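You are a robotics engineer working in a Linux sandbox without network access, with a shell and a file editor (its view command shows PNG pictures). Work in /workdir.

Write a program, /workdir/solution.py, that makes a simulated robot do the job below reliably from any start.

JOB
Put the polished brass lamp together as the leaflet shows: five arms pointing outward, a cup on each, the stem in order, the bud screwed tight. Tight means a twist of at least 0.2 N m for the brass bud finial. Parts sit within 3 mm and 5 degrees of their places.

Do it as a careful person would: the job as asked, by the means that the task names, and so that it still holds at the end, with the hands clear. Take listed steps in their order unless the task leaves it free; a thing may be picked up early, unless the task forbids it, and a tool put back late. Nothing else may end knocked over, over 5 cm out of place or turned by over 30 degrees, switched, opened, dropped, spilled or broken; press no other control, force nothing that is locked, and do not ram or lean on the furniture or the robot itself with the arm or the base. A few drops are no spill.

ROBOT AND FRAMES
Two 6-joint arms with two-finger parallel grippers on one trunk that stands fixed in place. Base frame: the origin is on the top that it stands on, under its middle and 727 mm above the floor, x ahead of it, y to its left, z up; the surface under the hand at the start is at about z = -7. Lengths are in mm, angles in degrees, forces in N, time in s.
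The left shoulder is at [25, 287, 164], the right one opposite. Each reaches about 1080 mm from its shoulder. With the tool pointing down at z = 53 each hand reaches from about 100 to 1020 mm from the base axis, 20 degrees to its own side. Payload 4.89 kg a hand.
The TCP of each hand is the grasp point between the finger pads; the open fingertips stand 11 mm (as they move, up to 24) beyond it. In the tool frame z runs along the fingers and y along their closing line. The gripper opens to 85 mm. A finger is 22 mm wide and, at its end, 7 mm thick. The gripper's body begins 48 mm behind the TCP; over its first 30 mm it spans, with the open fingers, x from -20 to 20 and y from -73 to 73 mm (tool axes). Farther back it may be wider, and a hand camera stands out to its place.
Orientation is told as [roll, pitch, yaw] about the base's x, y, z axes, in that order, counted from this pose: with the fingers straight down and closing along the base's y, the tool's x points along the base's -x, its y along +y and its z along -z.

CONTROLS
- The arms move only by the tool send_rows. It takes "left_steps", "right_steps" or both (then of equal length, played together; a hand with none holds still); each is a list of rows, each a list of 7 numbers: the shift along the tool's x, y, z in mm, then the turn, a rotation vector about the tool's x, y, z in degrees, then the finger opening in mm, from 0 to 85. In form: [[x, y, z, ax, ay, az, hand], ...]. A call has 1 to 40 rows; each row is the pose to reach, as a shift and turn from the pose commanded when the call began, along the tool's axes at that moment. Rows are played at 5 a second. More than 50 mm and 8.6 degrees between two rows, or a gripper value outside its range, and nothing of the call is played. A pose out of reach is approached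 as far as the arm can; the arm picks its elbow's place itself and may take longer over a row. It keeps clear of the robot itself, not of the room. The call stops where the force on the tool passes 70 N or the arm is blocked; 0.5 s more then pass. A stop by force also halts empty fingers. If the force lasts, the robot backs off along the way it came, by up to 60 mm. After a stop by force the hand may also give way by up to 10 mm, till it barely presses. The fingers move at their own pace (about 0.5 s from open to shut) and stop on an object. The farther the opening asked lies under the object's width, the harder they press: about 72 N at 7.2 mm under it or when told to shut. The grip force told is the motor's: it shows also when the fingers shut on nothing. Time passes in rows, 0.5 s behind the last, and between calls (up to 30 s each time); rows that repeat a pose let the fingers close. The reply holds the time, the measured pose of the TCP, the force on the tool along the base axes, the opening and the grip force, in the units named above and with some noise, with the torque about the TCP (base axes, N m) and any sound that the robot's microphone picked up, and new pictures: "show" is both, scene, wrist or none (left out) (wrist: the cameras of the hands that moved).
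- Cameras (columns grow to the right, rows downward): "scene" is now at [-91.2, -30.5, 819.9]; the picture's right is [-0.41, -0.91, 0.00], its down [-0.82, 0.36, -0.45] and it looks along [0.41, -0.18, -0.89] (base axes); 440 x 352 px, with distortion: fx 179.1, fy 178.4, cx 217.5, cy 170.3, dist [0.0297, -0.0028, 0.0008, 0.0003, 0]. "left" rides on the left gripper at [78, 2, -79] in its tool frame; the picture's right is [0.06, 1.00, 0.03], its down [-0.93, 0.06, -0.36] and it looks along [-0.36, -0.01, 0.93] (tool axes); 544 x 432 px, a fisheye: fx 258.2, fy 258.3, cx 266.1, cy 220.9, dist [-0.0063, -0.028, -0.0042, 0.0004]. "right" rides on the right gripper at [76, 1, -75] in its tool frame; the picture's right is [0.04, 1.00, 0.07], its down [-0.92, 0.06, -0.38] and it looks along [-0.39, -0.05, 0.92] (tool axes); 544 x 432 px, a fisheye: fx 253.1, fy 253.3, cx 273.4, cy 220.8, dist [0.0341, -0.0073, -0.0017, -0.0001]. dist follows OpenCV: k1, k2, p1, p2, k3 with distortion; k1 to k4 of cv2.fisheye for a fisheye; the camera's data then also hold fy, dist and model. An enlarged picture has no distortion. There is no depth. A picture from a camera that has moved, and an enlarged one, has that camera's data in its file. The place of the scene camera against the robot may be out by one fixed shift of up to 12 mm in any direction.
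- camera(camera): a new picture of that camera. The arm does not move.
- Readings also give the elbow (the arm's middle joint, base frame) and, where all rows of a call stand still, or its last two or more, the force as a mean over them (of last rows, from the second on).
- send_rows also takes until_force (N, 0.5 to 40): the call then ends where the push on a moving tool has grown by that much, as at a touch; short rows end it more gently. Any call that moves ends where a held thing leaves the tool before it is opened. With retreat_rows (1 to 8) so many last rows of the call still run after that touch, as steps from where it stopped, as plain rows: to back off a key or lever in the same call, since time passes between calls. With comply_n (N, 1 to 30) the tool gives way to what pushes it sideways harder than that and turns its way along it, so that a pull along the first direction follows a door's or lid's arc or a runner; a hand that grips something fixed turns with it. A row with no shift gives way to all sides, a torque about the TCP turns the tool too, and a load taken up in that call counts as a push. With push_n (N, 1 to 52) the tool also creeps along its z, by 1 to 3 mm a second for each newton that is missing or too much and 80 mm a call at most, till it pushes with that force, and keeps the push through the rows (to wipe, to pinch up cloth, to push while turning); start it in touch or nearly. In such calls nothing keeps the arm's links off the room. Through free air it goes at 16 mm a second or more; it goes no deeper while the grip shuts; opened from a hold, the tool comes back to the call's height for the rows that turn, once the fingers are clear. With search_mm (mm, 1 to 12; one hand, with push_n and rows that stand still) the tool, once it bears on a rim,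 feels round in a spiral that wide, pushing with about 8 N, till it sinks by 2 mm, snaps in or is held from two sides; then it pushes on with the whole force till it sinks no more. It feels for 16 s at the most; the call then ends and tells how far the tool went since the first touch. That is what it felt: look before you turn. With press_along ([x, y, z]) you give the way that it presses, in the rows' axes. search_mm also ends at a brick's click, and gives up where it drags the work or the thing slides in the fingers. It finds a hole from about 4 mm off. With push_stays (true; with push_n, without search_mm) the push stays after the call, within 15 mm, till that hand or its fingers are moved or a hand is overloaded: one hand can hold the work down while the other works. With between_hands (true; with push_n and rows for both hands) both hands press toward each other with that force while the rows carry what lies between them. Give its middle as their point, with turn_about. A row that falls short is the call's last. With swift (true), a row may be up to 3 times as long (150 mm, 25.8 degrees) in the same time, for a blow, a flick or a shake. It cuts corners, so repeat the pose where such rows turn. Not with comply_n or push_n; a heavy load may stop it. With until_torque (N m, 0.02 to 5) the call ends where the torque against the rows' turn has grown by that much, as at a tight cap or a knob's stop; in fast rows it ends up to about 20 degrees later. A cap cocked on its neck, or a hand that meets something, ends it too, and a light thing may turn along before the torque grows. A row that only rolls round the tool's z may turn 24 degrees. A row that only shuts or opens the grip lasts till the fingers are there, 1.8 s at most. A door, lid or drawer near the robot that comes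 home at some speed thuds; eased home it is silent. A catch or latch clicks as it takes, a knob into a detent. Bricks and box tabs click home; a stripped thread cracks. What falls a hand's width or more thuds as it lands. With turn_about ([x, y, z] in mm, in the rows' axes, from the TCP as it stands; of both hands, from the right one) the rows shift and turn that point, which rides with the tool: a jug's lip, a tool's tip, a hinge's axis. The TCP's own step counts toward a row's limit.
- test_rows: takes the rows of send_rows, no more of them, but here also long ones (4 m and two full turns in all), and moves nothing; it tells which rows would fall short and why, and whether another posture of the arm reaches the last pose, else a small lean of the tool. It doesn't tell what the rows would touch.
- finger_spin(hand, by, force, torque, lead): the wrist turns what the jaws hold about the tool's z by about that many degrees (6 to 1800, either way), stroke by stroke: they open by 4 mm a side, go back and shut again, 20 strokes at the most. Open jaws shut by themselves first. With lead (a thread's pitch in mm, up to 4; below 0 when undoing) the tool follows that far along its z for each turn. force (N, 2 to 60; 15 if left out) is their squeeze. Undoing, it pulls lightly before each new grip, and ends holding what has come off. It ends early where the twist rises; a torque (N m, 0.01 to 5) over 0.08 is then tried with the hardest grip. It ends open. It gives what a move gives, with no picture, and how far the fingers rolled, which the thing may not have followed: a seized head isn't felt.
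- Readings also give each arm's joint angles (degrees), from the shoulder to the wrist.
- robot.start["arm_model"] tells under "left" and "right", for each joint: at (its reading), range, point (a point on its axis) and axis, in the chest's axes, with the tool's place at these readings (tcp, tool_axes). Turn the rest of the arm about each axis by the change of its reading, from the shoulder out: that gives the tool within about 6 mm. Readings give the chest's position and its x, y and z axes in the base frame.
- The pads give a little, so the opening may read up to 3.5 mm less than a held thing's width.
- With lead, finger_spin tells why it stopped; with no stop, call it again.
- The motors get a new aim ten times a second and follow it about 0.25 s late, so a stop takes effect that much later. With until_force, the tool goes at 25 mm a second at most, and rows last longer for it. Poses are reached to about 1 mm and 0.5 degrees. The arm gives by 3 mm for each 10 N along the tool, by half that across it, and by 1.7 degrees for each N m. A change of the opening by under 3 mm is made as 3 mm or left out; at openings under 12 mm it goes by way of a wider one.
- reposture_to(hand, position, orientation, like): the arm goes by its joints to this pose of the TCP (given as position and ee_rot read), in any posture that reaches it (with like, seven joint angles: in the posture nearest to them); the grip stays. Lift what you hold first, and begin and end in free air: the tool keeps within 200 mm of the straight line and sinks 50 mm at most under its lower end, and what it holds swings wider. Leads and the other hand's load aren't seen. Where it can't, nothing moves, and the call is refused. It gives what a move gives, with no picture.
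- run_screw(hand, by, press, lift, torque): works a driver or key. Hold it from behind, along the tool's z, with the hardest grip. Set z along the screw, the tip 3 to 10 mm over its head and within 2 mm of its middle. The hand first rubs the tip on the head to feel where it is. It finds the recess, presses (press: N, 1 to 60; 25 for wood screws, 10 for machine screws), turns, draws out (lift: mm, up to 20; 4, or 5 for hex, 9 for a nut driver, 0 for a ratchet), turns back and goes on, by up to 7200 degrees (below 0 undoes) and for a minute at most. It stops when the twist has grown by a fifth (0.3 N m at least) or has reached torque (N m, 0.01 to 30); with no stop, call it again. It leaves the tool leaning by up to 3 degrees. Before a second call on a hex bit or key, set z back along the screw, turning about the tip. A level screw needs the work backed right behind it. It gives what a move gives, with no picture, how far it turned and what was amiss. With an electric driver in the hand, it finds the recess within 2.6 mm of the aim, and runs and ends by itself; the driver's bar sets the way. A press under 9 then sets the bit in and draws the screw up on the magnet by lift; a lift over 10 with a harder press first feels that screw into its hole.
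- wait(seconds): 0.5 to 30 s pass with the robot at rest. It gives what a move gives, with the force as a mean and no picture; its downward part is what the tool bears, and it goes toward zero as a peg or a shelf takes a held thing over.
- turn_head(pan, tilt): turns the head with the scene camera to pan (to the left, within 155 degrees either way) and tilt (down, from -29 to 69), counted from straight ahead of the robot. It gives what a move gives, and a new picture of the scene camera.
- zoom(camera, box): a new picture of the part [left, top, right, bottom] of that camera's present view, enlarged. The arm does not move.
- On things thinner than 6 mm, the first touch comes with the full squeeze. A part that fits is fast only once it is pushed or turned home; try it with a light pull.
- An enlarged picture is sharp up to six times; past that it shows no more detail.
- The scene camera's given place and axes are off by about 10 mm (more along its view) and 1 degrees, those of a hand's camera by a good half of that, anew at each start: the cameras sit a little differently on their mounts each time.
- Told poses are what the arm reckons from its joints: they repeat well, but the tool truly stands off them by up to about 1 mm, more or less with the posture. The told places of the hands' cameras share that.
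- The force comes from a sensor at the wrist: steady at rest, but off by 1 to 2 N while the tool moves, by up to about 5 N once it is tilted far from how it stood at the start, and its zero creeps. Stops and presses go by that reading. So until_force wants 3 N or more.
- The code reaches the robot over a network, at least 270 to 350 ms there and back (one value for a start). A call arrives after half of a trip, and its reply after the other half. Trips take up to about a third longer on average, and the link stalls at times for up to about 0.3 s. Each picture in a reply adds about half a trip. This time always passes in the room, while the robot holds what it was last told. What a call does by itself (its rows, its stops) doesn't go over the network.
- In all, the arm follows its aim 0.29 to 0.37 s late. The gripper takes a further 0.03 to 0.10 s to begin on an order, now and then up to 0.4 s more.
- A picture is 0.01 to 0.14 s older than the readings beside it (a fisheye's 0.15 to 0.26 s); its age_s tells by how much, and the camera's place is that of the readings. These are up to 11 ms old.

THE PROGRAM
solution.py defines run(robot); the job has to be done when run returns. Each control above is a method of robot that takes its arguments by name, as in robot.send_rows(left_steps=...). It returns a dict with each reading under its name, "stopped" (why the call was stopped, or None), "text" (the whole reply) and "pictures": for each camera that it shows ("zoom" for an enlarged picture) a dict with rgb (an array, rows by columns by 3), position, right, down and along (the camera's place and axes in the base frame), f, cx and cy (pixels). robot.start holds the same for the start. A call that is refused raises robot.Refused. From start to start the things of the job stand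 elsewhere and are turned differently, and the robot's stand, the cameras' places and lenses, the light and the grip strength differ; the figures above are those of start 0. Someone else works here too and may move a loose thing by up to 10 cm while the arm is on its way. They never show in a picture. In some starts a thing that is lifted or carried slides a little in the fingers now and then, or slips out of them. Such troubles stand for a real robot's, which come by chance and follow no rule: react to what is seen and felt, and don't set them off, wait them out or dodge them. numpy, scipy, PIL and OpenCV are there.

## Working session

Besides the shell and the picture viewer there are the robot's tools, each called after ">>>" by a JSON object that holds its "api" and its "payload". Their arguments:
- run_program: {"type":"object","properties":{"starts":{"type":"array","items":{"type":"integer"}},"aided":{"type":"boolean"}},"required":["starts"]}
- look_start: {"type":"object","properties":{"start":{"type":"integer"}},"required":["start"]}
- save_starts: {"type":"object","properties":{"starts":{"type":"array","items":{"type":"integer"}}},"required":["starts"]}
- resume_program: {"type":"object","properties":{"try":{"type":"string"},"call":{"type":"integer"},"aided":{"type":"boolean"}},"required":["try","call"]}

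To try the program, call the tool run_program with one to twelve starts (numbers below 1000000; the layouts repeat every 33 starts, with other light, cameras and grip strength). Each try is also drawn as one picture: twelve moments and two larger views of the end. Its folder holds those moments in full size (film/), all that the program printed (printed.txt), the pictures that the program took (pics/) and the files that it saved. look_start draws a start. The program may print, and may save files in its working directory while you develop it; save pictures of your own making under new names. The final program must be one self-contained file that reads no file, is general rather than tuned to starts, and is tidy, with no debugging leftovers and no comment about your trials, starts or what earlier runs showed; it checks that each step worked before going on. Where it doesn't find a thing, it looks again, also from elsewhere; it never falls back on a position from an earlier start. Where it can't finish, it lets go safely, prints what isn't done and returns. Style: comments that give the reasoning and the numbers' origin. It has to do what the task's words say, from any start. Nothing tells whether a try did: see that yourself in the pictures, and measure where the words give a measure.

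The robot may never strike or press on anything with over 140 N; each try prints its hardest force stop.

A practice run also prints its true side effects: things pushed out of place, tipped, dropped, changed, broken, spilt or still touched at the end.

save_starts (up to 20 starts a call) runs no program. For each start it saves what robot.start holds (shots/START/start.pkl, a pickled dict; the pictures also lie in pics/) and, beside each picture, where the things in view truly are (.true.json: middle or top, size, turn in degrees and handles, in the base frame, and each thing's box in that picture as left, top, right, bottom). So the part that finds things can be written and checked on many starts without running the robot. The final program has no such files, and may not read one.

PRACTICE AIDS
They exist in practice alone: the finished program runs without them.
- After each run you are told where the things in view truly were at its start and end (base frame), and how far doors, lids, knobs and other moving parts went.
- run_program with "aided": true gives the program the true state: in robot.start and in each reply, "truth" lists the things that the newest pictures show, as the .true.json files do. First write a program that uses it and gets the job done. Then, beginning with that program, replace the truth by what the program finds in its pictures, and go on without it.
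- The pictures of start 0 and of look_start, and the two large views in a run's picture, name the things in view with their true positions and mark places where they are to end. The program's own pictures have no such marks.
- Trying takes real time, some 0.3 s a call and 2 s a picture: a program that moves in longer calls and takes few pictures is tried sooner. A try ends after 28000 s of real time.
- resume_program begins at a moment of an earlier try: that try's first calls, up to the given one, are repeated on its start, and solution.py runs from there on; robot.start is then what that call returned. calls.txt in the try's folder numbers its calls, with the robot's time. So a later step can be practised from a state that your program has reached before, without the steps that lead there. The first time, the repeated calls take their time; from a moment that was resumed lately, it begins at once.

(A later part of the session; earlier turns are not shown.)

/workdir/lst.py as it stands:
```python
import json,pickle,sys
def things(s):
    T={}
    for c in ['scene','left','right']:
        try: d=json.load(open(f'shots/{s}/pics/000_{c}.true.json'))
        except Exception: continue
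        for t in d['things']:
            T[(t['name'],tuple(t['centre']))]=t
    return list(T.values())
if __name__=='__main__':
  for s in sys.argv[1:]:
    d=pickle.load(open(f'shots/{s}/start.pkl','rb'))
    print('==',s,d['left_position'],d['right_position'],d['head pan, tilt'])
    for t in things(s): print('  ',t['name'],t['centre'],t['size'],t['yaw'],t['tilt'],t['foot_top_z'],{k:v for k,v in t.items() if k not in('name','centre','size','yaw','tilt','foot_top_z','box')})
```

View /workdir/pics/m0.png

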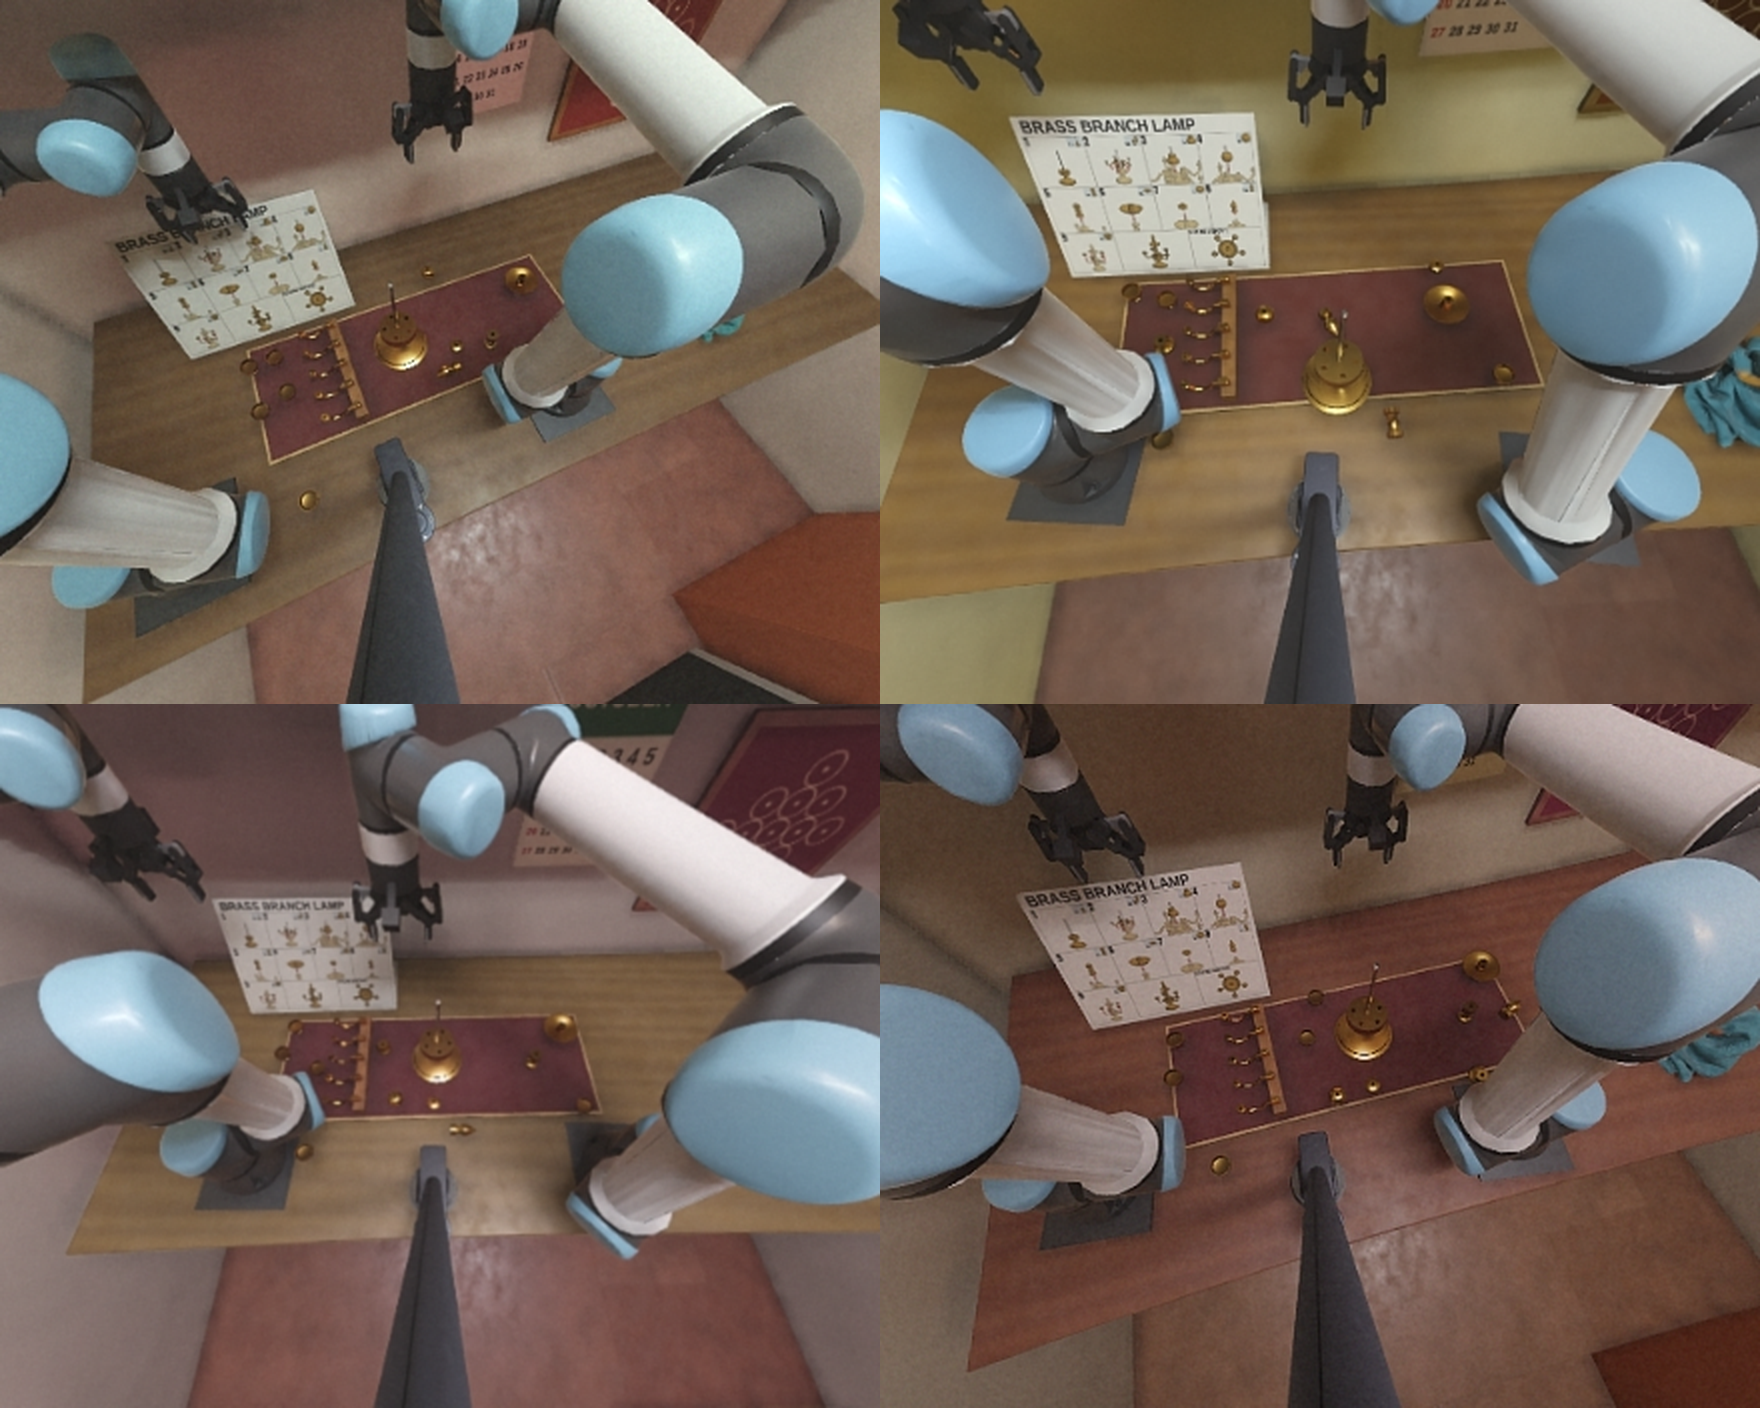

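```bash
cd /workdir; python3 -c "
from PIL import Image
import pickle
W=Image.new('RGB',(1760,1408))
for i,s in enumerate([6,11,17,19,4,5,7,8,9,10,12,13,14,15,16,18]):
    d=pickle.load(open(f'shots/{s}/start.pkl','rb'))
    W.paste(Image.fromarray(d['pictures']['scene']['rgb']),((i%4)*440,(i//4)*352))
W.save('pics/m0.png')
for s in range(33):
    d=pickle.load(open(f'shots/{s}/start.pkl','rb'))
    print(s,d['left_position'],d['left_ee_rot'],d['right_position'],d['right_ee_rot'],d['head pan, tilt'],d['left_joint angles'],d['right_joint angles'])
"; python3 lst.py 6 11 17
cat > solution.py <<'E'
import numpy as np, pickle
def run(robot):
    r=robot.turn_head(pan=22,tilt=50)
    print(r['text'])
    print(r.keys())
    for k,b in enumerate([(150,110,290,222),(160,120,230,176),(220,120,290,176),(160,165,230,221),(220,165,290,221)]):
        z=robot.zoom(camera='scene',box=list(b))
        print(z['text'],{a:(v if a!='rgb' else v.shape) for a,v in z['pictures']['zoom'].items()})
    print(z.get('truth'))
E
```

```text
0 [539.1, 155.5, 293.6] [0.0, 0.0, 0.0] [487.5, -276.9, 381.6] [0.0, -0.1, 0.1] [-23.9, 63.1] [14.7, 5.7, 0.0, 91.8, 97.5, 90.0, 14.8] [1.2, -8.1, 0.0, 92.5, 84.4, 90.0, 1.1]
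1 [523.9, 493.5, 372.5] [0.0, -0.1, -0.1] [560.8, 11.3, 321.7] [0.0, 0.0, 0.0] [5.0, 64.5] [-25.6, -5.6, 0.0, 91.6, 86.0, 90.0, -25.7] [29.1, 21.4, 0.0, 67.9, 89.4, 90.0, 29.1]
2 [471.7, 493.2, 388.9] [0.1, -0.1, 0.0] [383.2, 62.6, 385.3] [0.0, 0.0, 0.0] [1.2, 61.5] [-28.8, -12.6, 0.0, 95.0, 82.5, 90.1, -28.8] [42.9, 10.3, 0.0, 73.1, 83.4, 90.0, 42.9]
3 [518.7, 288.6, 326.5] [0.0, 0.0, 0.0] [537.9, -159.0, 297.3] [0.0, 0.0, 0.0] [-7.8, 65.0] [-0.3, -4.5, 0.0, 97.3, 92.8, 90.0, -0.3] [14.4, 5.2, 0.0, 91.8, 97.0, 90.0, 14.4]
4 [602.1, 273.8, 362.2] [0.0, 0.0, 0.0] [525.6, -196.8, 348.5] [0.0, 0.1, -0.1] [-6.5, 64.1] [1.3, 7.3, 0.0, 80.0, 87.3, 90.0, 1.4] [10.6, 1.0, 0.0, 88.8, 89.7, 90.0, 10.6]
5 [541.5, 145.9, 375.6] [0.0, 0.0, 0.0] [584.8, -351.4, 336.6] [0.0, 0.0, 0.0] [-1.0, 64.1] [15.7, 6.4, 0.0, 79.1, 85.4, 90.0, 15.7] [-7.2, 2.7, 0.0, 88.7, 91.4, 90.0, -7.2]
6 [203.1, 871.5, 340.3] [0.0, 0.0, 0.1] [388.2, 17.3, 368.2] [0.1, -0.1, 0.0] [40.5, 61.1] [-88.8, -5.1, 0.0, 95.9, 90.7, 90.0, -88.8] [38.9, 5.2, 0.0, 81.5, 86.8, 90.0, 39.0]
7 [509.3, 234.2, 334.5] [-0.1, 0.2, -0.1] [547.9, -272.8, 279.1] [0.0, 0.0, 0.0] [-19.5, 61.3] [6.4, -3.3, 0.0, 94.9, 91.5, 89.9, 6.3] [1.6, 0.8, 0.0, 99.1, 100.0, 90.0, 1.6]
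8 [495.2, 264.8, 381.4] [-0.1, 0.0, 0.1] [550.0, -226.9, 285.8] [-0.1, 0.0, 0.0] [-8.2, 64.4] [2.7, -6.5, 0.0, 91.1, 84.5, 89.9, 2.8] [6.8, 3.0, 0.0, 95.9, 98.9, 90.1, 6.8]
9 [512.2, 430.7, 315.5] [-0.2, 0.1, 0.1] [554.5, -88.9, 340.6] [0.0, 0.0, 0.1] [-1.4, 60.2] [-18.7, -7.9, 0.0, 101.9, 93.9, 89.8, -18.6] [20.8, 11.9, 0.0, 77.7, 89.7, 90.0, 20.7]
10 [559.2, -38.4, 319.5] [-0.1, 0.2, 0.5] [463.9, -557.4, 338.3] [0.0, 0.0, 0.0] [-3.7, 65.3] [31.1, 24.0, 0.0, 64.6, 88.5, 89.8, 31.6] [-37.1, -11.8, 0.0, 101.7, 89.9, 90.0, -37.1]
11 [377.1, 552.3, 304.3] [0.0, -0.1, 0.0] [474.4, 15.7, 329.8] [0.0, 0.0, 0.0] [47.0, 52.1] [-45.7, -24.5, 0.0, 115.1, 90.7, 89.9, -45.7] [33.6, 12.8, 0.0, 78.2, 91.0, 90.0, 33.6]
12 [563.2, 421.0, 384.9] [0.0, 0.0, 0.0] [541.5, -146.0, 342.5] [0.0, 0.0, 0.0] [-6.3, 63.7] [-15.6, -0.7, 0.0, 85.2, 84.5, 90.0, -15.6] [15.6, 6.1, 0.0, 84.2, 90.3, 90.0, 15.6]
13 [512.8, 541.4, 309.4] [0.0, 0.0, 0.0] [467.3, 83.3, 343.1] [0.0, 0.0, 0.1] [2.8, 62.7] [-31.6, -5.6, 0.0, 100.8, 95.2, 90.0, -31.6] [39.1, 19.5, 0.0, 67.5, 87.0, 90.0, 39.0]
14 [519.4, 302.3, 361.6] [0.0, 0.0, 0.0] [534.4, -171.3, 375.7] [0.0, 0.0, 0.0] [-10.4, 62.8] [-2.1, -5.0, 0.0, 92.6, 87.6, 90.0, -2.0] [13.2, 3.7, 0.0, 82.0, 85.7, 90.0, 13.2]
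15 [555.2, 81.1, 339.2] [0.1, 0.1, 0.1] [512.5, -361.4, 346.4] [0.1, 0.1, 0.0] [-12.8, 61.9] [21.5, 12.7, 0.0, 76.9, 89.5, 90.1, 21.6] [-9.7, -7.5, 0.0, 97.0, 89.4, 90.0, -9.7]
16 [483.7, 283.0, 374.0] [-0.1, 0.0, 0.0] [546.1, -128.9, 336.9] [0.0, 0.0, 0.0] [-12.8, 65.3] [0.3, -9.0, 0.0, 94.2, 85.3, 89.9, 0.3] [17.2, 7.9, 0.0, 83.0, 90.9, 90.0, 17.3]
17 [480.9, 463.3, 316.2] [0.0, 0.0, -0.1] [560.8, -4.9, 326.7] [0.0, 0.0, 0.0] [-9.6, 65.9] [-24.3, -12.2, 0.0, 105.3, 93.1, 90.0, -24.4] [27.8, 19.8, 0.0, 69.5, 89.3, 90.0, 27.7]
18 [524.8, 416.8, 290.0] [0.0, 0.0, 0.0] [558.9, -50.1, 317.5] [0.0, 0.0, 0.0] [-2.6, 60.7] [-16.4, -5.8, 0.0, 103.8, 98.0, 90.0, -16.4] [24.1, 15.6, 0.0, 76.4, 92.1, 90.0, 24.1]
19 [476.7, 295.3, 289.0] [0.0, 0.1, 0.0] [542.5, -143.8, 337.7] [0.0, 0.0, 0.0] [-4.6, 62.1] [-1.2, -10.1, 0.0, 107.6, 97.4, 90.0, -1.2] [15.8, 6.4, 0.0, 84.6, 91.0, 90.0, 15.8]
20 [555.0, 356.5, 374.9] [0.0, 0.1, 0.1] [545.3, -131.9, 293.2] [0.0, 0.0, 0.0] [3.9, 63.2] [-8.2, -1.3, 0.0, 87.2, 85.8, 90.0, -8.1] [17.0, 8.0, 0.0, 89.3, 97.3, 90.0, 17.0]
21 [496.2, 633.8, 387.3] [0.0, 0.0, -0.1] [388.5, 1.9, 379.6] [0.0, 0.0, 0.0] [-5.0, 66.2] [-42.2, -3.1, 0.0, 87.1, 84.0, 90.0, -42.2] [37.6, 3.7, 0.0, 81.4, 85.1, 90.0, 37.6]
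22 [532.4, 176.1, 355.9] [0.0, 0.0, 0.0] [609.7, -262.8, 352.6] [0.0, -0.1, 0.0] [-0.7, 67.1] [12.7, 3.0, 0.0, 85.6, 88.6, 90.0, 12.7] [2.4, 8.6, 0.0, 79.9, 88.6, 90.0, 2.4]
23 [517.7, 216.7, 370.9] [0.0, -0.1, 0.0] [515.9, -222.1, 335.3] [0.0, 0.1, -0.2] [9.7, 63.3] [8.5, -1.2, 0.0, 87.7, 86.6, 90.0, 8.5] [7.8, -1.8, 0.0, 93.4, 91.6, 90.0, 8.0]
24 [645.0, 271.5, 301.1] [0.0, -0.1, 0.1] [534.5, -172.3, 327.8] [0.0, 0.0, 0.0] [-13.6, 65.2] [1.4, 13.3, 0.0, 81.7, 95.1, 90.0, 1.5] [13.1, 3.6, 0.0, 89.1, 92.7, 90.0, 13.0]
25 [555.9, 73.7, 323.8] [0.1, 0.0, 0.0] [447.5, -416.0, 377.6] [0.0, 0.0, 0.1] [-6.5, 65.1] [22.2, 13.4, 0.0, 78.3, 91.6, 90.0, 22.2] [-19.6, -17.2, 0.0, 99.9, 82.8, 90.0, -19.7]
26 [535.4, 168.4, 339.8] [0.0, 0.0, 0.0] [499.3, -254.9, 312.3] [0.0, 0.0, 0.1] [-8.7, 64.0] [13.5, 3.9, 0.0, 87.0, 90.9, 90.0, 13.4] [4.0, -5.5, 0.0, 100.2, 94.7, 90.0, 3.9]
27 [413.2, 498.2, 311.9] [0.0, 0.0, -0.1] [386.4, 36.4, 322.2] [0.0, -0.1, 0.0] [-2.4, 63.7] [-34.3, -21.5, 0.0, 112.3, 90.8, 90.0, -34.4] [40.6, 7.2, 0.0, 85.9, 93.2, 90.1, 40.6]
28 [590.3, 376.8, 319.0] [0.0, 0.0, 0.0] [564.4, -188.2, 276.1] [0.0, 0.0, 0.0] [1.1, 61.5] [-9.9, 3.2, 0.0, 90.7, 93.9, 90.0, -9.9] [10.7, 7.1, 0.0, 92.9, 100.0, 90.0, 10.7]
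29 [536.0, 450.3, 381.3] [0.0, 0.0, -0.1] [560.4, -27.0, 332.7] [0.0, 0.0, -0.1] [3.6, 62.3] [-20.0, -4.4, 0.0, 89.2, 84.8, 90.0, -20.1] [26.0, 17.8, 0.0, 71.2, 89.1, 90.0, 26.0]
30 [492.3, 268.1, 378.1] [0.0, 0.1, 0.1] [524.2, -198.4, 341.0] [-0.1, 0.0, 0.1] [-14.8, 67.1] [2.3, -7.0, 0.0, 92.0, 84.9, 90.0, 2.5] [10.4, 0.7, 0.0, 90.2, 90.8, 90.1, 10.3]
31 [559.8, 29.3, 307.1] [0.0, 0.0, -0.1] [478.6, -508.5, 286.5] [0.0, 0.0, 0.0] [-9.4, 64.5] [25.8, 17.6, 0.0, 75.2, 92.8, 90.0, 25.8] [-30.2, -11.1, 0.0, 108.8, 97.7, 90.0, -30.2]
32 [474.1, -27.5, 283.3] [0.0, 0.0, 0.0] [495.8, -544.4, 322.9] [0.0, 0.0, -0.1] [-1.3, 64.8] [34.5, 14.4, 0.0, 82.9, 97.4, 90.0, 34.5] [-33.1, -7.9, 0.0, 100.9, 92.9, 90.0, -33.0]
== 6 [203.1, 871.5, 340.3] [388.2, 17.3, 368.2] [40.5, 61.1]
   branch lamp foot [263.0, 510.0, 135.0] [136.0, 136.0, 267.0] 79.0 0 [2.0, 268.0] {}
   brass lamp arm [311.0, 766.0, 39.0] [88.0, 18.0, 48.0] 76.0 3 [12.0, 65.0] {}
   brass lamp arm [365.0, 752.0, 39.0] [88.0, 18.0, 48.0] 76.0 3 [13.0, 65.0] {}
   brass lamp arm [419.0, 738.0, 39.0] [88.0, 18.0, 48.0] 76.0 3 [13.0, 65.0] {}
   brass lamp arm [473.0, 725.0, 39.0] [88.0, 18.0, 48.0] 76.0 4 [12.0, 66.0] {}
   brass lamp arm [528.0, 711.0, 39.0] [88.0, 18.0, 48.0] 76.0 3 [13.0, 65.0] {}
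   small oil cup [170.0, 883.0, 6.0] [40.0, 40.0, 26.0] 113.0 0 [-7.0, 19.0] {}
   small oil cup [412.0, 879.0, 15.0] [40.0, 40.0, 26.0] -2.0 0 [2.0, 28.0] {}
   small oil cup [173.0, 275.0, 15.0] [40.0, 40.0, 26.0] -76.0 0 [2.0, 28.0] {}
   small oil cup [500.0, 921.0, 8.0] [40.0, 40.0, 26.0] 144.0 62 [-22.0, 39.0] {}
   small oil cup [568.0, 839.0, 15.0] [40.0, 40.0, 26.0] -72.0 0 [2.0, 28.0] {}
   brass bell piece [271.0, 675.0, 15.0] [40.0, 40.0, 26.0] -129.0 0 [2.0, 28.0] {}
   brass ball piece [549.0, 555.0, 7.0] [38.0, 38.0, 28.0] 60.0 0 [-7.0, 21.0] {}
   brass column [244.0, 138.0, 28.0] [30.0, 30.0, 52.0] -130.0 0 [2.0, 54.0] {}
   large oil bowl [357.0, 173.0, 19.0] [94.0, 94.0, 34.0] -1.0 0 [2.0, 36.0] {}
   brass collar [262.0, 168.0, 10.0] [32.0, 32.0, 16.0] 150.0 0 [2.0, 18.0] {}
== 11 [377.1, 552.3, 304.3] [474.4, 15.7, 329.8] [47.0, 52.1]
   branch lamp foot [483.0, 484.0, 140.0] [136.0, 136.0, 267.0] -130.0 0 [6.0, 273.0] {}
   brass lamp arm [456.0, 658.0, 44.0] [88.0, 18.0, 48.0] 60.0 2 [18.0, 70.0] {}
   brass lamp arm [504.0, 630.0, 44.0] [88.0, 18.0, 48.0] 60.0 2 [18.0, 70.0] {}
   brass lamp arm [552.0, 602.0, 44.0] [88.0, 18.0, 48.0] 60.0 2 [18.0, 70.0] {}
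   brass lamp arm [601.0, 574.0, 44.0] [88.0, 18.0, 48.0] 60.0 2 [18.0, 70.0] {}
   brass lamp arm [649.0, 546.0, 44.0] [88.0, 18.0, 48.0] 60.0 2 [18.0, 70.0] {}
   small oil cup [341.0, 827.0, 10.0] [40.0, 40.0, 26.0] -40.0 0 [-3.0, 23.0] {}
   small oil cup [592.0, 753.0, 19.0] [40.0, 40.0, 26.0] 33.0 0 [6.0, 32.0] {}
   small oil cup [730.0, 673.0, 19.0] [40.0, 40.0, 26.0] 157.0 0 [6.0, 32.0] {}
   small oil cup [239.0, 239.0, 19.0] [40.0, 40.0, 26.0] 141.0 0 [6.0, 32.0] {}
   small oil cup [579.0, 698.0, 19.0] [40.0, 40.0, 26.0] 5.0 0 [6.0, 32.0] {}
   brass bell piece [390.0, 592.0, 19.0] [40.0, 40.0, 26.0] 82.0 0 [6.0, 32.0] {}
   brass ball piece [590.0, 440.0, 20.0] [38.0, 38.0, 28.0] -85.0 0 [6.0, 34.0] {}
   brass column [327.0, 154.0, 32.0] [30.0, 30.0, 52.0] -61.0 0 [6.0, 58.0] {}
   large oil bowl [416.0, 95.0, 23.0] [94.0, 94.0, 34.0] 172.0 0 [6.0, 40.0] {}
   brass collar [285.0, 415.0, 14.0] [32.0, 32.0, 16.0] 167.0 0 [6.0, 22.0] {}
== 17 [480.9, 463.3, 316.2] [560.8, -4.9, 326.7] [-9.6, 65.9]
   branch lamp foot [212.0, -35.0, 140.0] [136.0, 136.0, 267.0] 3.0 0 [6.0, 273.0] {}
   brass lamp arm [181.0, 149.0, 43.0] [88.0, 18.0, 48.0] 93.0 4 [16.0, 70.0] {}
   brass lamp arm [237.0, 152.0, 44.0] [88.0, 18.0, 48.0] 93.0 3 [17.0, 70.0] {}
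   brass lamp arm [293.0, 155.0, 43.0] [88.0, 18.0, 48.0] 93.0 4 [16.0, 70.0] {}
   brass lamp arm [349.0, 158.0, 43.0] [88.0, 18.0, 48.0] 93.0 3 [17.0, 70.0] {}
   brass lamp arm [405.0, 161.0, 43.0] [88.0, 18.0, 48.0] 93.0 4 [16.0, 70.0] {}
   small oil cup [111.0, 244.0, 13.0] [40.0, 40.0, 26.0] -16.0 63 [-14.0, 40.0] {}
   small oil cup [231.0, 362.0, 13.0] [40.0, 40.0, 26.0] -58.0 63 [-14.0, 40.0] {}
   small oil cup [438.0, -58.0, 19.0] [40.0, 40.0, 26.0] -73.0 0 [6.0, 32.0] {}
   small oil cup [342.0, 255.0, 19.0] [40.0, 40.0, 26.0] 33.0 0 [6.0, 32.0] {}
   small oil cup [416.0, 306.0, 19.0] [40.0, 40.0, 26.0] 50.0 0 [6.0, 32.0] {}
   brass ball piece [319.0, 334.0, 20.0] [38.0, 38.0, 28.0] -40.0 0 [6.0, 34.0] {}
   brass column [121.0, -222.0, 12.0] [30.0, 30.0, 52.0] 93.0 90 [-8.0, 32.0] {}
   large oil bowl [379.0, -457.0, 23.0] [94.0, 94.0, 34.0] 12.0 0 [6.0, 40.0] {}
   brass collar [276.0, -366.0, 14.0] [32.0, 32.0, 16.0] 158.0 0 [6.0, 22.0] {}
   brass bud finial [296.0, -196.0, 21.0] [30.0, 29.0, 63.0] 9.0 89 [6.0, 36.0] {}
```

View /workdir/pics/m0.png

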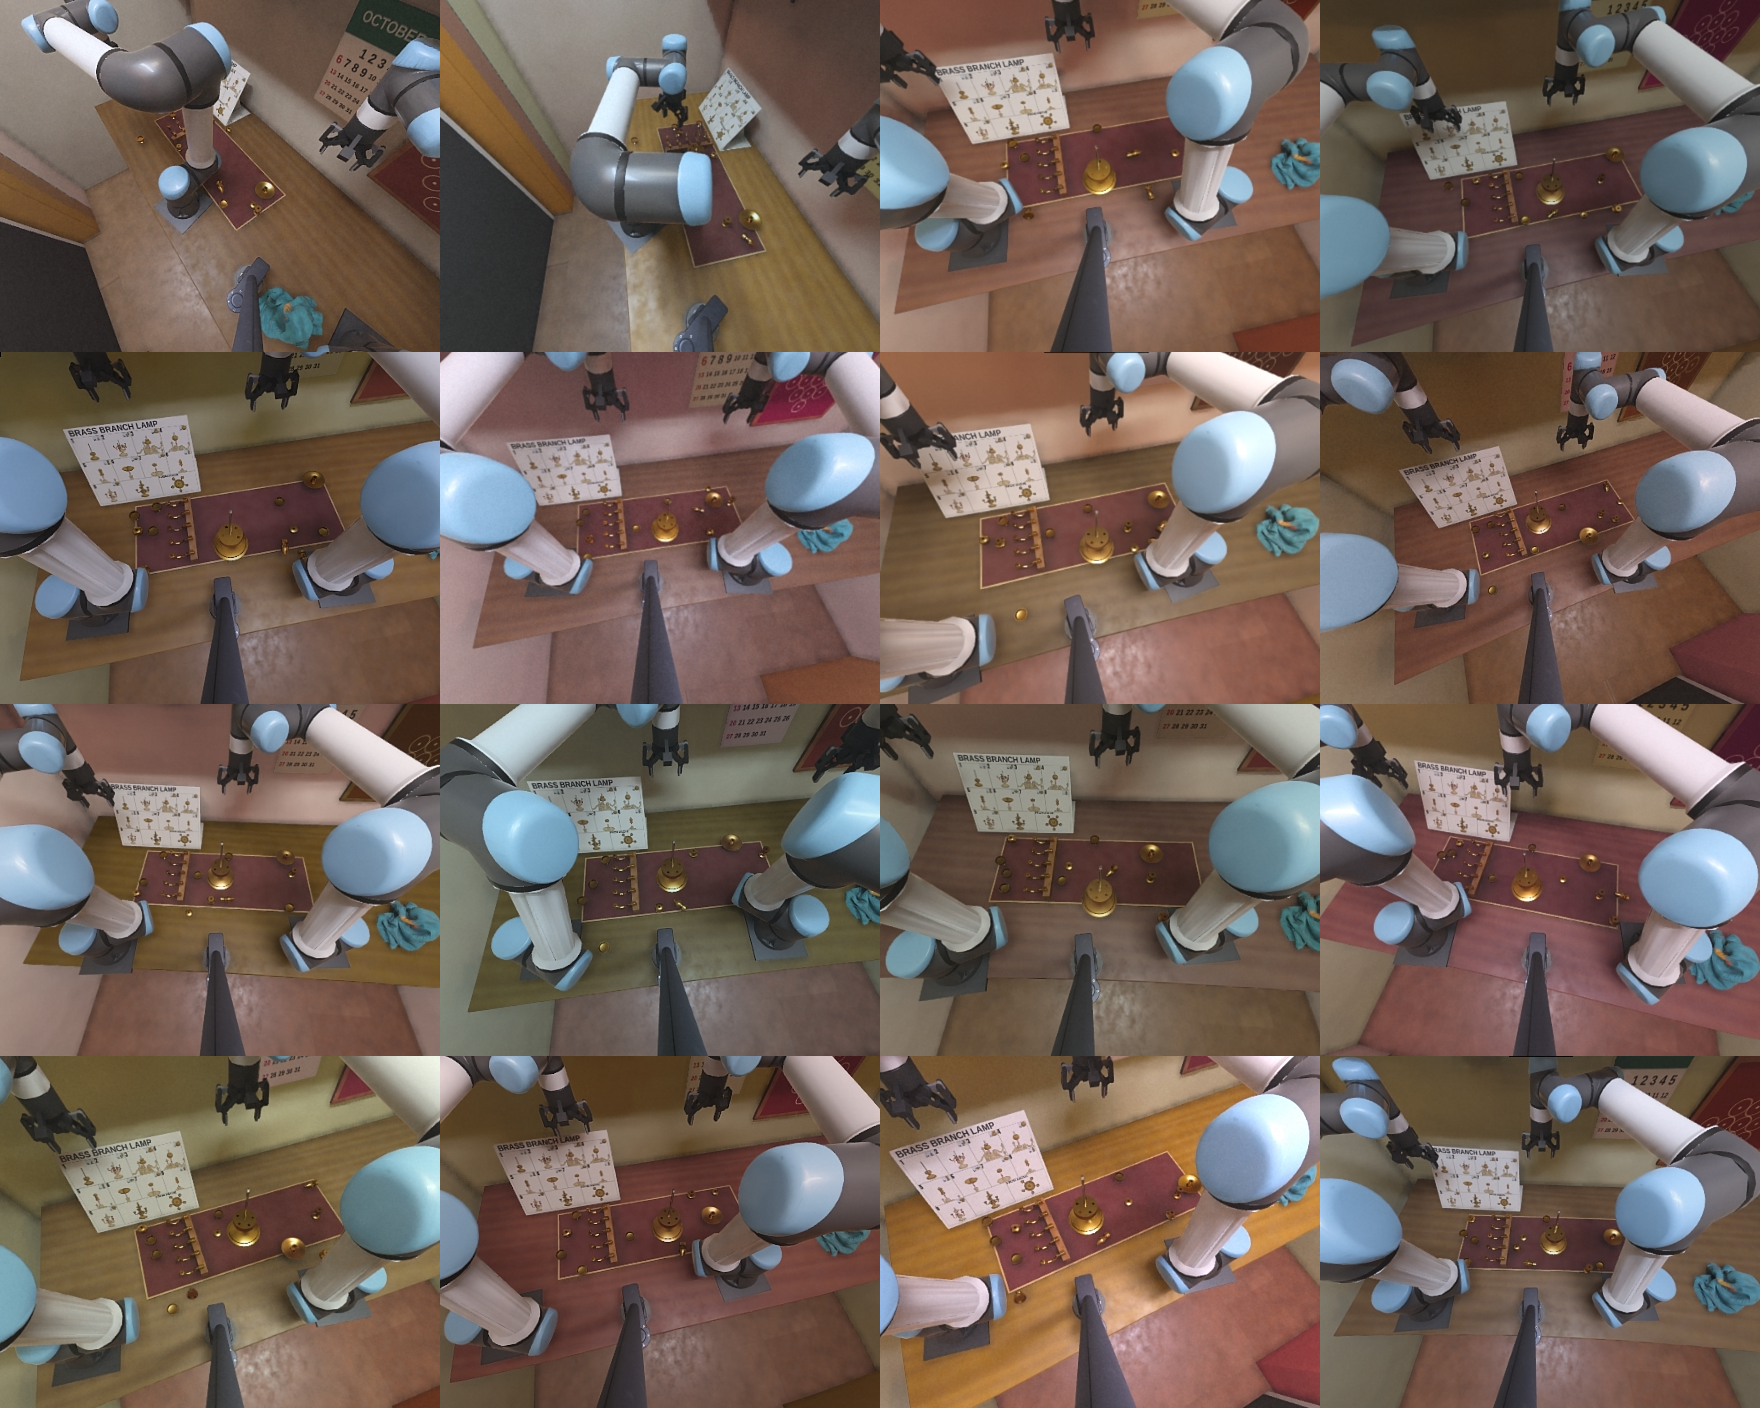

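>>> {"api": "run_program", "payload": {"starts": [1], "aided": true}}

```text
start 1: the program ran to its end; ended at 4 s after 6 calls; force stops 0; side effects: none; picture: runs/004_start1/film.png
truly, at the start (base frame, mm): branch lamp foot middle [235.0, -19.0, 140.0], turned -75.0 degrees; brass lamp arm middle [197.0, 221.0, 44.0], turned 98.0 degrees; brass lamp arm middle [252.0, 229.0, 44.0], turned 98.0 degrees; brass lamp arm middle [307.0, 237.0, 44.0], turned 98.0 degrees; brass lamp arm middle [363.0, 245.0, 44.0], turned 98.0 degrees; brass lamp arm middle [418.0, 253.0, 44.0], turned 98.0 degrees; small oil cup middle [98.0, 286.0, 11.0], turned 32.0 degrees; small oil cup middle [262.0, -335.0, 20.0], turned 30.0 degrees; small oil cup middle [396.0, 412.0, 20.0], turned 56.0 degrees; small oil cup middle [241.0, 434.0, 14.0], turned 118.0 degrees; small oil cup middle [383.0, 338.0, 20.0], turned -146.0 degrees; brass bell piece middle [288.0, 328.0, 20.0], turned 160.0 degrees; brass ball piece middle [365.0, 135.0, 21.0], turned 49.0 degrees; brass column middle [157.0, -127.0, 13.0], turned 98.0 degrees; large oil bowl middle [414.0, -237.0, 24.0], turned 22.0 degrees; brass collar middle [515.0, -224.0, 15.0], turned -91.0 degrees
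truly, at the end (base frame, mm): branch lamp foot middle [235.0, -19.0, 140.0], turned -75.0 degrees; brass lamp arm middle [197.0, 221.0, 44.0], turned 98.0 degrees; brass lamp arm middle [252.0, 229.0, 44.0], turned 98.0 degrees; brass lamp arm middle [307.0, 237.0, 44.0], turned 98.0 degrees; brass lamp arm middle [363.0, 245.0, 44.0], turned 98.0 degrees; brass lamp arm middle [418.0, 253.0, 44.0], turned 98.0 degrees; small oil cup middle [98.0, 286.0, 11.0], turned 32.0 degrees; small oil cup middle [262.0, -335.0, 20.0], turned 30.0 degrees; small oil cup middle [396.0, 412.0, 20.0], turned 56.0 degrees; small oil cup middle [241.0, 434.0, 14.0], turned 118.0 degrees; small oil cup middle [383.0, 338.0, 20.0], turned -146.0 degrees; brass bell piece middle [288.0, 328.0, 20.0], turned 160.0 degrees; brass ball piece middle [365.0, 135.0, 21.0], turned 49.0 degrees; brass column middle [157.0, -127.0, 13.0], turned 98.0 degrees; large oil bowl middle [414.0, -237.0, 24.0], turned 22.0 degrees; brass collar middle [515.0, -224.0, 15.0], turned -91.0 degrees
 {'position': array([-72.4,  35.6, 839.5]), 'right': array([ 0.3759, -0.9266,  0.    ]), 'down': array([-0.7088, -0.2876, -0.6441]), 'along': array([ 0.5968,  0.2421, -0.7649]), 'f': 1378.3, 'cx': -9.7, 'cy': 51.5, 'age_s': 0.048, 'rgb': (351, 440, 3)}
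[{'name': 'branch lamp foot', 'centre': [235.0, -19.0, 140.0], 'size': [136.0, 136.0, 267.0], 'yaw': -75.0, 'tilt': 0, 'foot_top_z': [7.0, 274.0]}, {'name': 'brass lamp arm', 'centre': [197.0, 221.0, 44.0], 'size': [88.0, 18.0, 48.0], 'yaw': 98.0, 'tilt': 4, 'foot_top_z': [17.0, 71.0]}, {'name': 'brass lamp arm', 'centre': [252.0, 229.0, 44.0], 'size': [88.0, 18.0, 48.0], 'yaw': 98.0, 'tilt': 4, 'foot_top_z': [17.0, 71.0]}, {'name': 'brass lamp arm', 'centre': [307.0, 237.0, 44.0], 'size': [88.0, 18.0, 48.0], 'yaw': 98.0, 'tilt': 4, 'foot_top_z': [17.0, 71.0]}, {'name': 'brass lamp arm', 'centre': [363.0, 245.0, 44.0], 'size': [88.0, 18.0, 48.0], 'yaw': 98.0, 'tilt': 4, 'foot_top_z': [17.0, 71.0]}, {'name': 'brass lamp arm', 'centre': [418.0, 253.0, 44.0], 'size': [88.0, 18.0, 48.0], 'yaw': 98.0, 'tilt': 4, 'foot_top_z': [17.0, 71.0]}, {'name': 'small oil cup', 'centre': [98.0, 286.0, 11.0], 'size': [40.0, 40.0, 26.0], 'yaw': 32.0, 'tilt': 0, 'foot_top_z': [-2.0, 24.0]}, {'name': 'small oil cup', 'centre': [262.0, -335.0, 20.0], 'size': [40.0, 40.0, 26.0], 'yaw': 30.0, 'tilt': 0, 'foot_top_z': [7.0, 33.0]}, {'name': 'small oil cup', 'centre': [396.0, 412.0, 20.0], 'size': [40.0, 40.0, 26.0], 'yaw': 56.0, 'tilt': 0, 'foot_top_z': [7.0, 33.0]}, {'name': 'small oil cup', 'centre': [241.0, 434.0, 14.0], 'size': [40.0, 40.0, 26.0], 'yaw': 118.0, 'tilt': 63, 'foot_top_z': [-13.0, 40.0]}, {'name': 'small oil cup', 'centre': [383.0, 338.0, 20.0], 'size': [40.0, 40.0, 26.0], 'yaw': -146.0, 'tilt': 0, 'foot_top_z': [7.0, 33.0]}, {'name': 'brass bell piece', 'centre': [288.0, 328.0, 20.0], 'size': [40.0, 40.0, 26.0], 'yaw': 160.0, 'tilt': 0, 'foot_top_z': [7.0, 33.0]}, {'name': 'brass ball piece', 'centre': [365.0, 135.0, 21.0], 'size': [38.0, 38.0, 28.0], 'yaw': 49.0, 'tilt': 0, 'foot_top_z':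 [7.0, 35.0]}, {'name': 'brass column', 'centre': [157.0, -127.0, 13.0], 'size': [30.0, 30.0, 52.0], 'yaw': 98.0, 'tilt': 90, 'foot_top_z': [-5.0, 30.0]}, {'name': 'large oil bowl', 'centre': [414.0, -237.0, 24.0], 'size': [94.0, 94.0, 34.0], 'yaw': 22.0, 'tilt': 0, 'foot_top_z': [7.0, 41.0]}, {'name': 'brass collar', 'centre': [515.0, -224.0, 15.0], 'size': [32.0, 32.0, 16.0], 'yaw': -91.0, 'tilt': 0, 'foot_top_z': [7.0, 23.0]}]
```

```bash
cd /workdir; ls -R runs/004_start1 | head -60; head -c 3500 runs/004_start1/printed.txt; cat runs/004_start1/calls.txt
cat > mont.py <<'E'
import sys
from PIL import Image, ImageDraw
def mont(files,cols,out='pics/m0.png',scale=1.0,label=True):
    ims=[Image.open(f).convert('RGB') for f in files]
    ims=[i.resize((int(i.width*scale),int(i.height*scale)),Image.LANCZOS) for i in ims]
    w=max(i.width for i in ims);h=max(i.height for i in ims)
    rows=(len(ims)+cols-1)//cols
    W=Image.new('RGB',(w*cols,h*rows))
    for k,i in enumerate(ims):
        if label: ImageDraw.Draw(i).text((3,3),files[k].split('/')[-1][:-4],fill=(0,255,0))
        W.paste(i,((k%cols)*w,(k//cols)*h))
    W.save(out)
if __name__=='__main__':
    mont(sys.argv[3:],int(sys.argv[1]),scale=float(sys.argv[2]))
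E
python3 mont.py 3 1.2 runs/004_start1/pics/00[1-9]*.png
```

```text
runs/004_start1:
calls.txt
film
film.png
pics
printed.txt
solution.py

runs/004_start1/film:
00_0s.png
01_0s.png
02_0s.png
03_1s.png
04_1s.png
05_1s.png
06_1s.png
07_1s.png
08_1s.png
09_4s.png
10_4s.png
11_4s.png

runs/004_start1/pics:
000_left.json
000_left.png
000_right.json
000_right.png
000_scene.json
000_scene.png
001_scene.json
001_scene.png
002_zoom.json
002_zoom.png
003_zoom.json
003_zoom.png
004_zoom.json
004_zoom.png
005_zoom.json
005_zoom.png
006_zoom.json
006_zoom.png
time: 1.4
left_position: [523.7, 493.7, 372.4]
left_ee_rot: [0.0, -0.1, -0.1]
left_ft_force: [0.0, -0.1, 0.0]
left_wrist_torque: [0.01, 0.01, 0.0]
left_finger_gap: 85.1
left_finger_force: 0.0
left_joint angles: [-25.6, -5.6, 0.0, 91.6, 86.0, 90.0, -25.8]
left_elbow: [26.1, 395.9, 586.9]
right_position: [560.7, 11.3, 321.6]
right_ee_rot: [0.0, 0.0, 0.0]
right_ft_force: [-0.2, -0.2, -0.2]
right_wrist_torque: [0.03, -0.03, 0.0]
right_finger_gap: 85.1
right_finger_force: 0.2
right_joint angles: [29.0, 21.4, 0.0, 68.0, 89.4, 90.0, 29.1]
right_elbow: [192.1, -339.0, 559.9]
chest position: [-0.0, -0.1, 164.1]
chest axes: [[1.0, 0.0, 0.0], [0.0, 1.0, 0.0], [0.0, 0.0, 1.0]]
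head pan, tilt: [22.1, 49.9]
dict_keys(['stopped', 'text', 'time', 'left_position', 'left_ee_rot', 'left_ft_force', 'left_wrist_torque', 'left_finger_gap', 'left_finger_force', 'left_joint angles', 'left_elbow', 'right_position', 'right_ee_rot', 'right_ft_force', 'right_wrist_torque', 'right_finger_gap', 'right_finger_force', 'right_joint angles', 'right_elbow', 'chest position', 'chest axes', 'head pan, tilt', 'truth', 'pictures'])
3.14 times; it has an f, cx and cy of its own {'position': array([-72.4,  35.6, 839.5]), 'right': array([ 0.3759, -0.9266,  0.    ]), 'down': array([-0.7088, -0.2876, -0.6441]), 'along': array([ 0.5968,  0.2421, -0.7649]), 'f': 690.6, 'cx': 214.1, 'cy': 197.7, 'age_s': 0.036, 'rgb': (351, 440, 3)}
6.29 times; it has an f, cx and cy of its own {'position': array([-72.4,  35.6, 839.5]), 'right': array([ 0.3759, -0.9266,  0.    ]), 'down': array([-0.7088, -0.2876, -0.6441]), 'along': array([ 0.5968,  0.2421, -0.7649]), 'f': 1380.3, 'cx': 364.7, 'cy': 333.2, 'age_s': 0.037, 'rgb': (351, 440, 3)}
6.29 times; it has an f, cx and cy of its own {'position': array([-72.4,  35.6, 839.5]), 'right': array([ 0.3759, -0.9266,  0.    ]), 'down': array([-0.7088, -0.2876, -0.6441]), 'along': array([ 0.5968,  0.2421, -0.7649]), 'f': 1380.3, 'cx': -10.1, 'cy': 333.2, 'age_s': 0.028, 'rgb': (351, 440, 3)}
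6.28 times; it has an f, cx and cy of its own {'position': array([-72.4,  35.6, 839.5]), 'right': array([ 0.3759, -0.9266,  0.    ]), 'down': array([-0.7088, -0.2876, -0.6441]), 'along': array([ 0.5968,  0.2421, -0.7649]), 'f': 1378.3, 'cx': 364.5, 'cy': 51.5, 'age_s': 0.03, 'rgb': (351, 440, 3)}
6.28 times; it has an f, cx and cy of its own {'position': array([-72.4,  35.6, 839.5]), 'right': array([ 0.3759, -0.9266,  0.    ]), 'down': array([-0.7088, -0.2876, -0.6441]), 'along': array([ 0.5968,  0.2421, -0.7649]), 'f': 1378.3, 'cx': -9.7, 'cy': 51.5, 'age_s': 0.048, 'rgb': (351, 440, 3)}
[{'name': 'branch lamp foot', 'centre': [235.0, -19.0, 140.0], 'size': [136.0, 136.0, 267.0], 'yaw': -75.0, 'tilt': 0, 'foot_top_z': [7.0, 274.0]}, {'name': 'brass lamp arm', 'centre': [197.0, 221.0, 44.0], 'size': [88.0, 18.0, 48.0], 'yaw': 98.0, 'tilt': 4, 'foot_top_z': [17.0, 71.0]}, {'name': 'brass lamp arm', 'centre': [252.0, 229.0, 44.0], 'size': [88.0, 18.0, 48.0], 'yaw': 98.0, 'tilt': 4, 'foot_top_z': [17.0, 71.0]}, {'name': 'brass lamp arm', 'centre': [307.0, 237.0, 44.0], 'size': [88.0, 18.0, 48.0], 'yaw': 98.0, 'tilt': 4, 'foot_top_z': [17.0, 71.0]}, {'name': 'brass lamp arm', 'centre': [363.0, 245.0, 44.0], 'size': [88.0, 18.0, 48.0], 'yaw': 98.0, 'tilt': 4, 'foot_top_z': [17.0, 71.0]}, {'name': 'brass lamp arm', 'centre': [418.0, 253.0, 44.0], 'size': [88.0, 18.0, 48.0], 'yaw': 98.0, 'tilt': 4, 'foot_top_z': [17.0, 71.0]}, {'name': 'small oil cup', 'centre': [98.0, 2861 1.4 s turn_head
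2 1.9 s zoom
3 2.4 s zoom
4 2.9 s zoom
5 3.4 s zoom
6 4.0 s zoom
```

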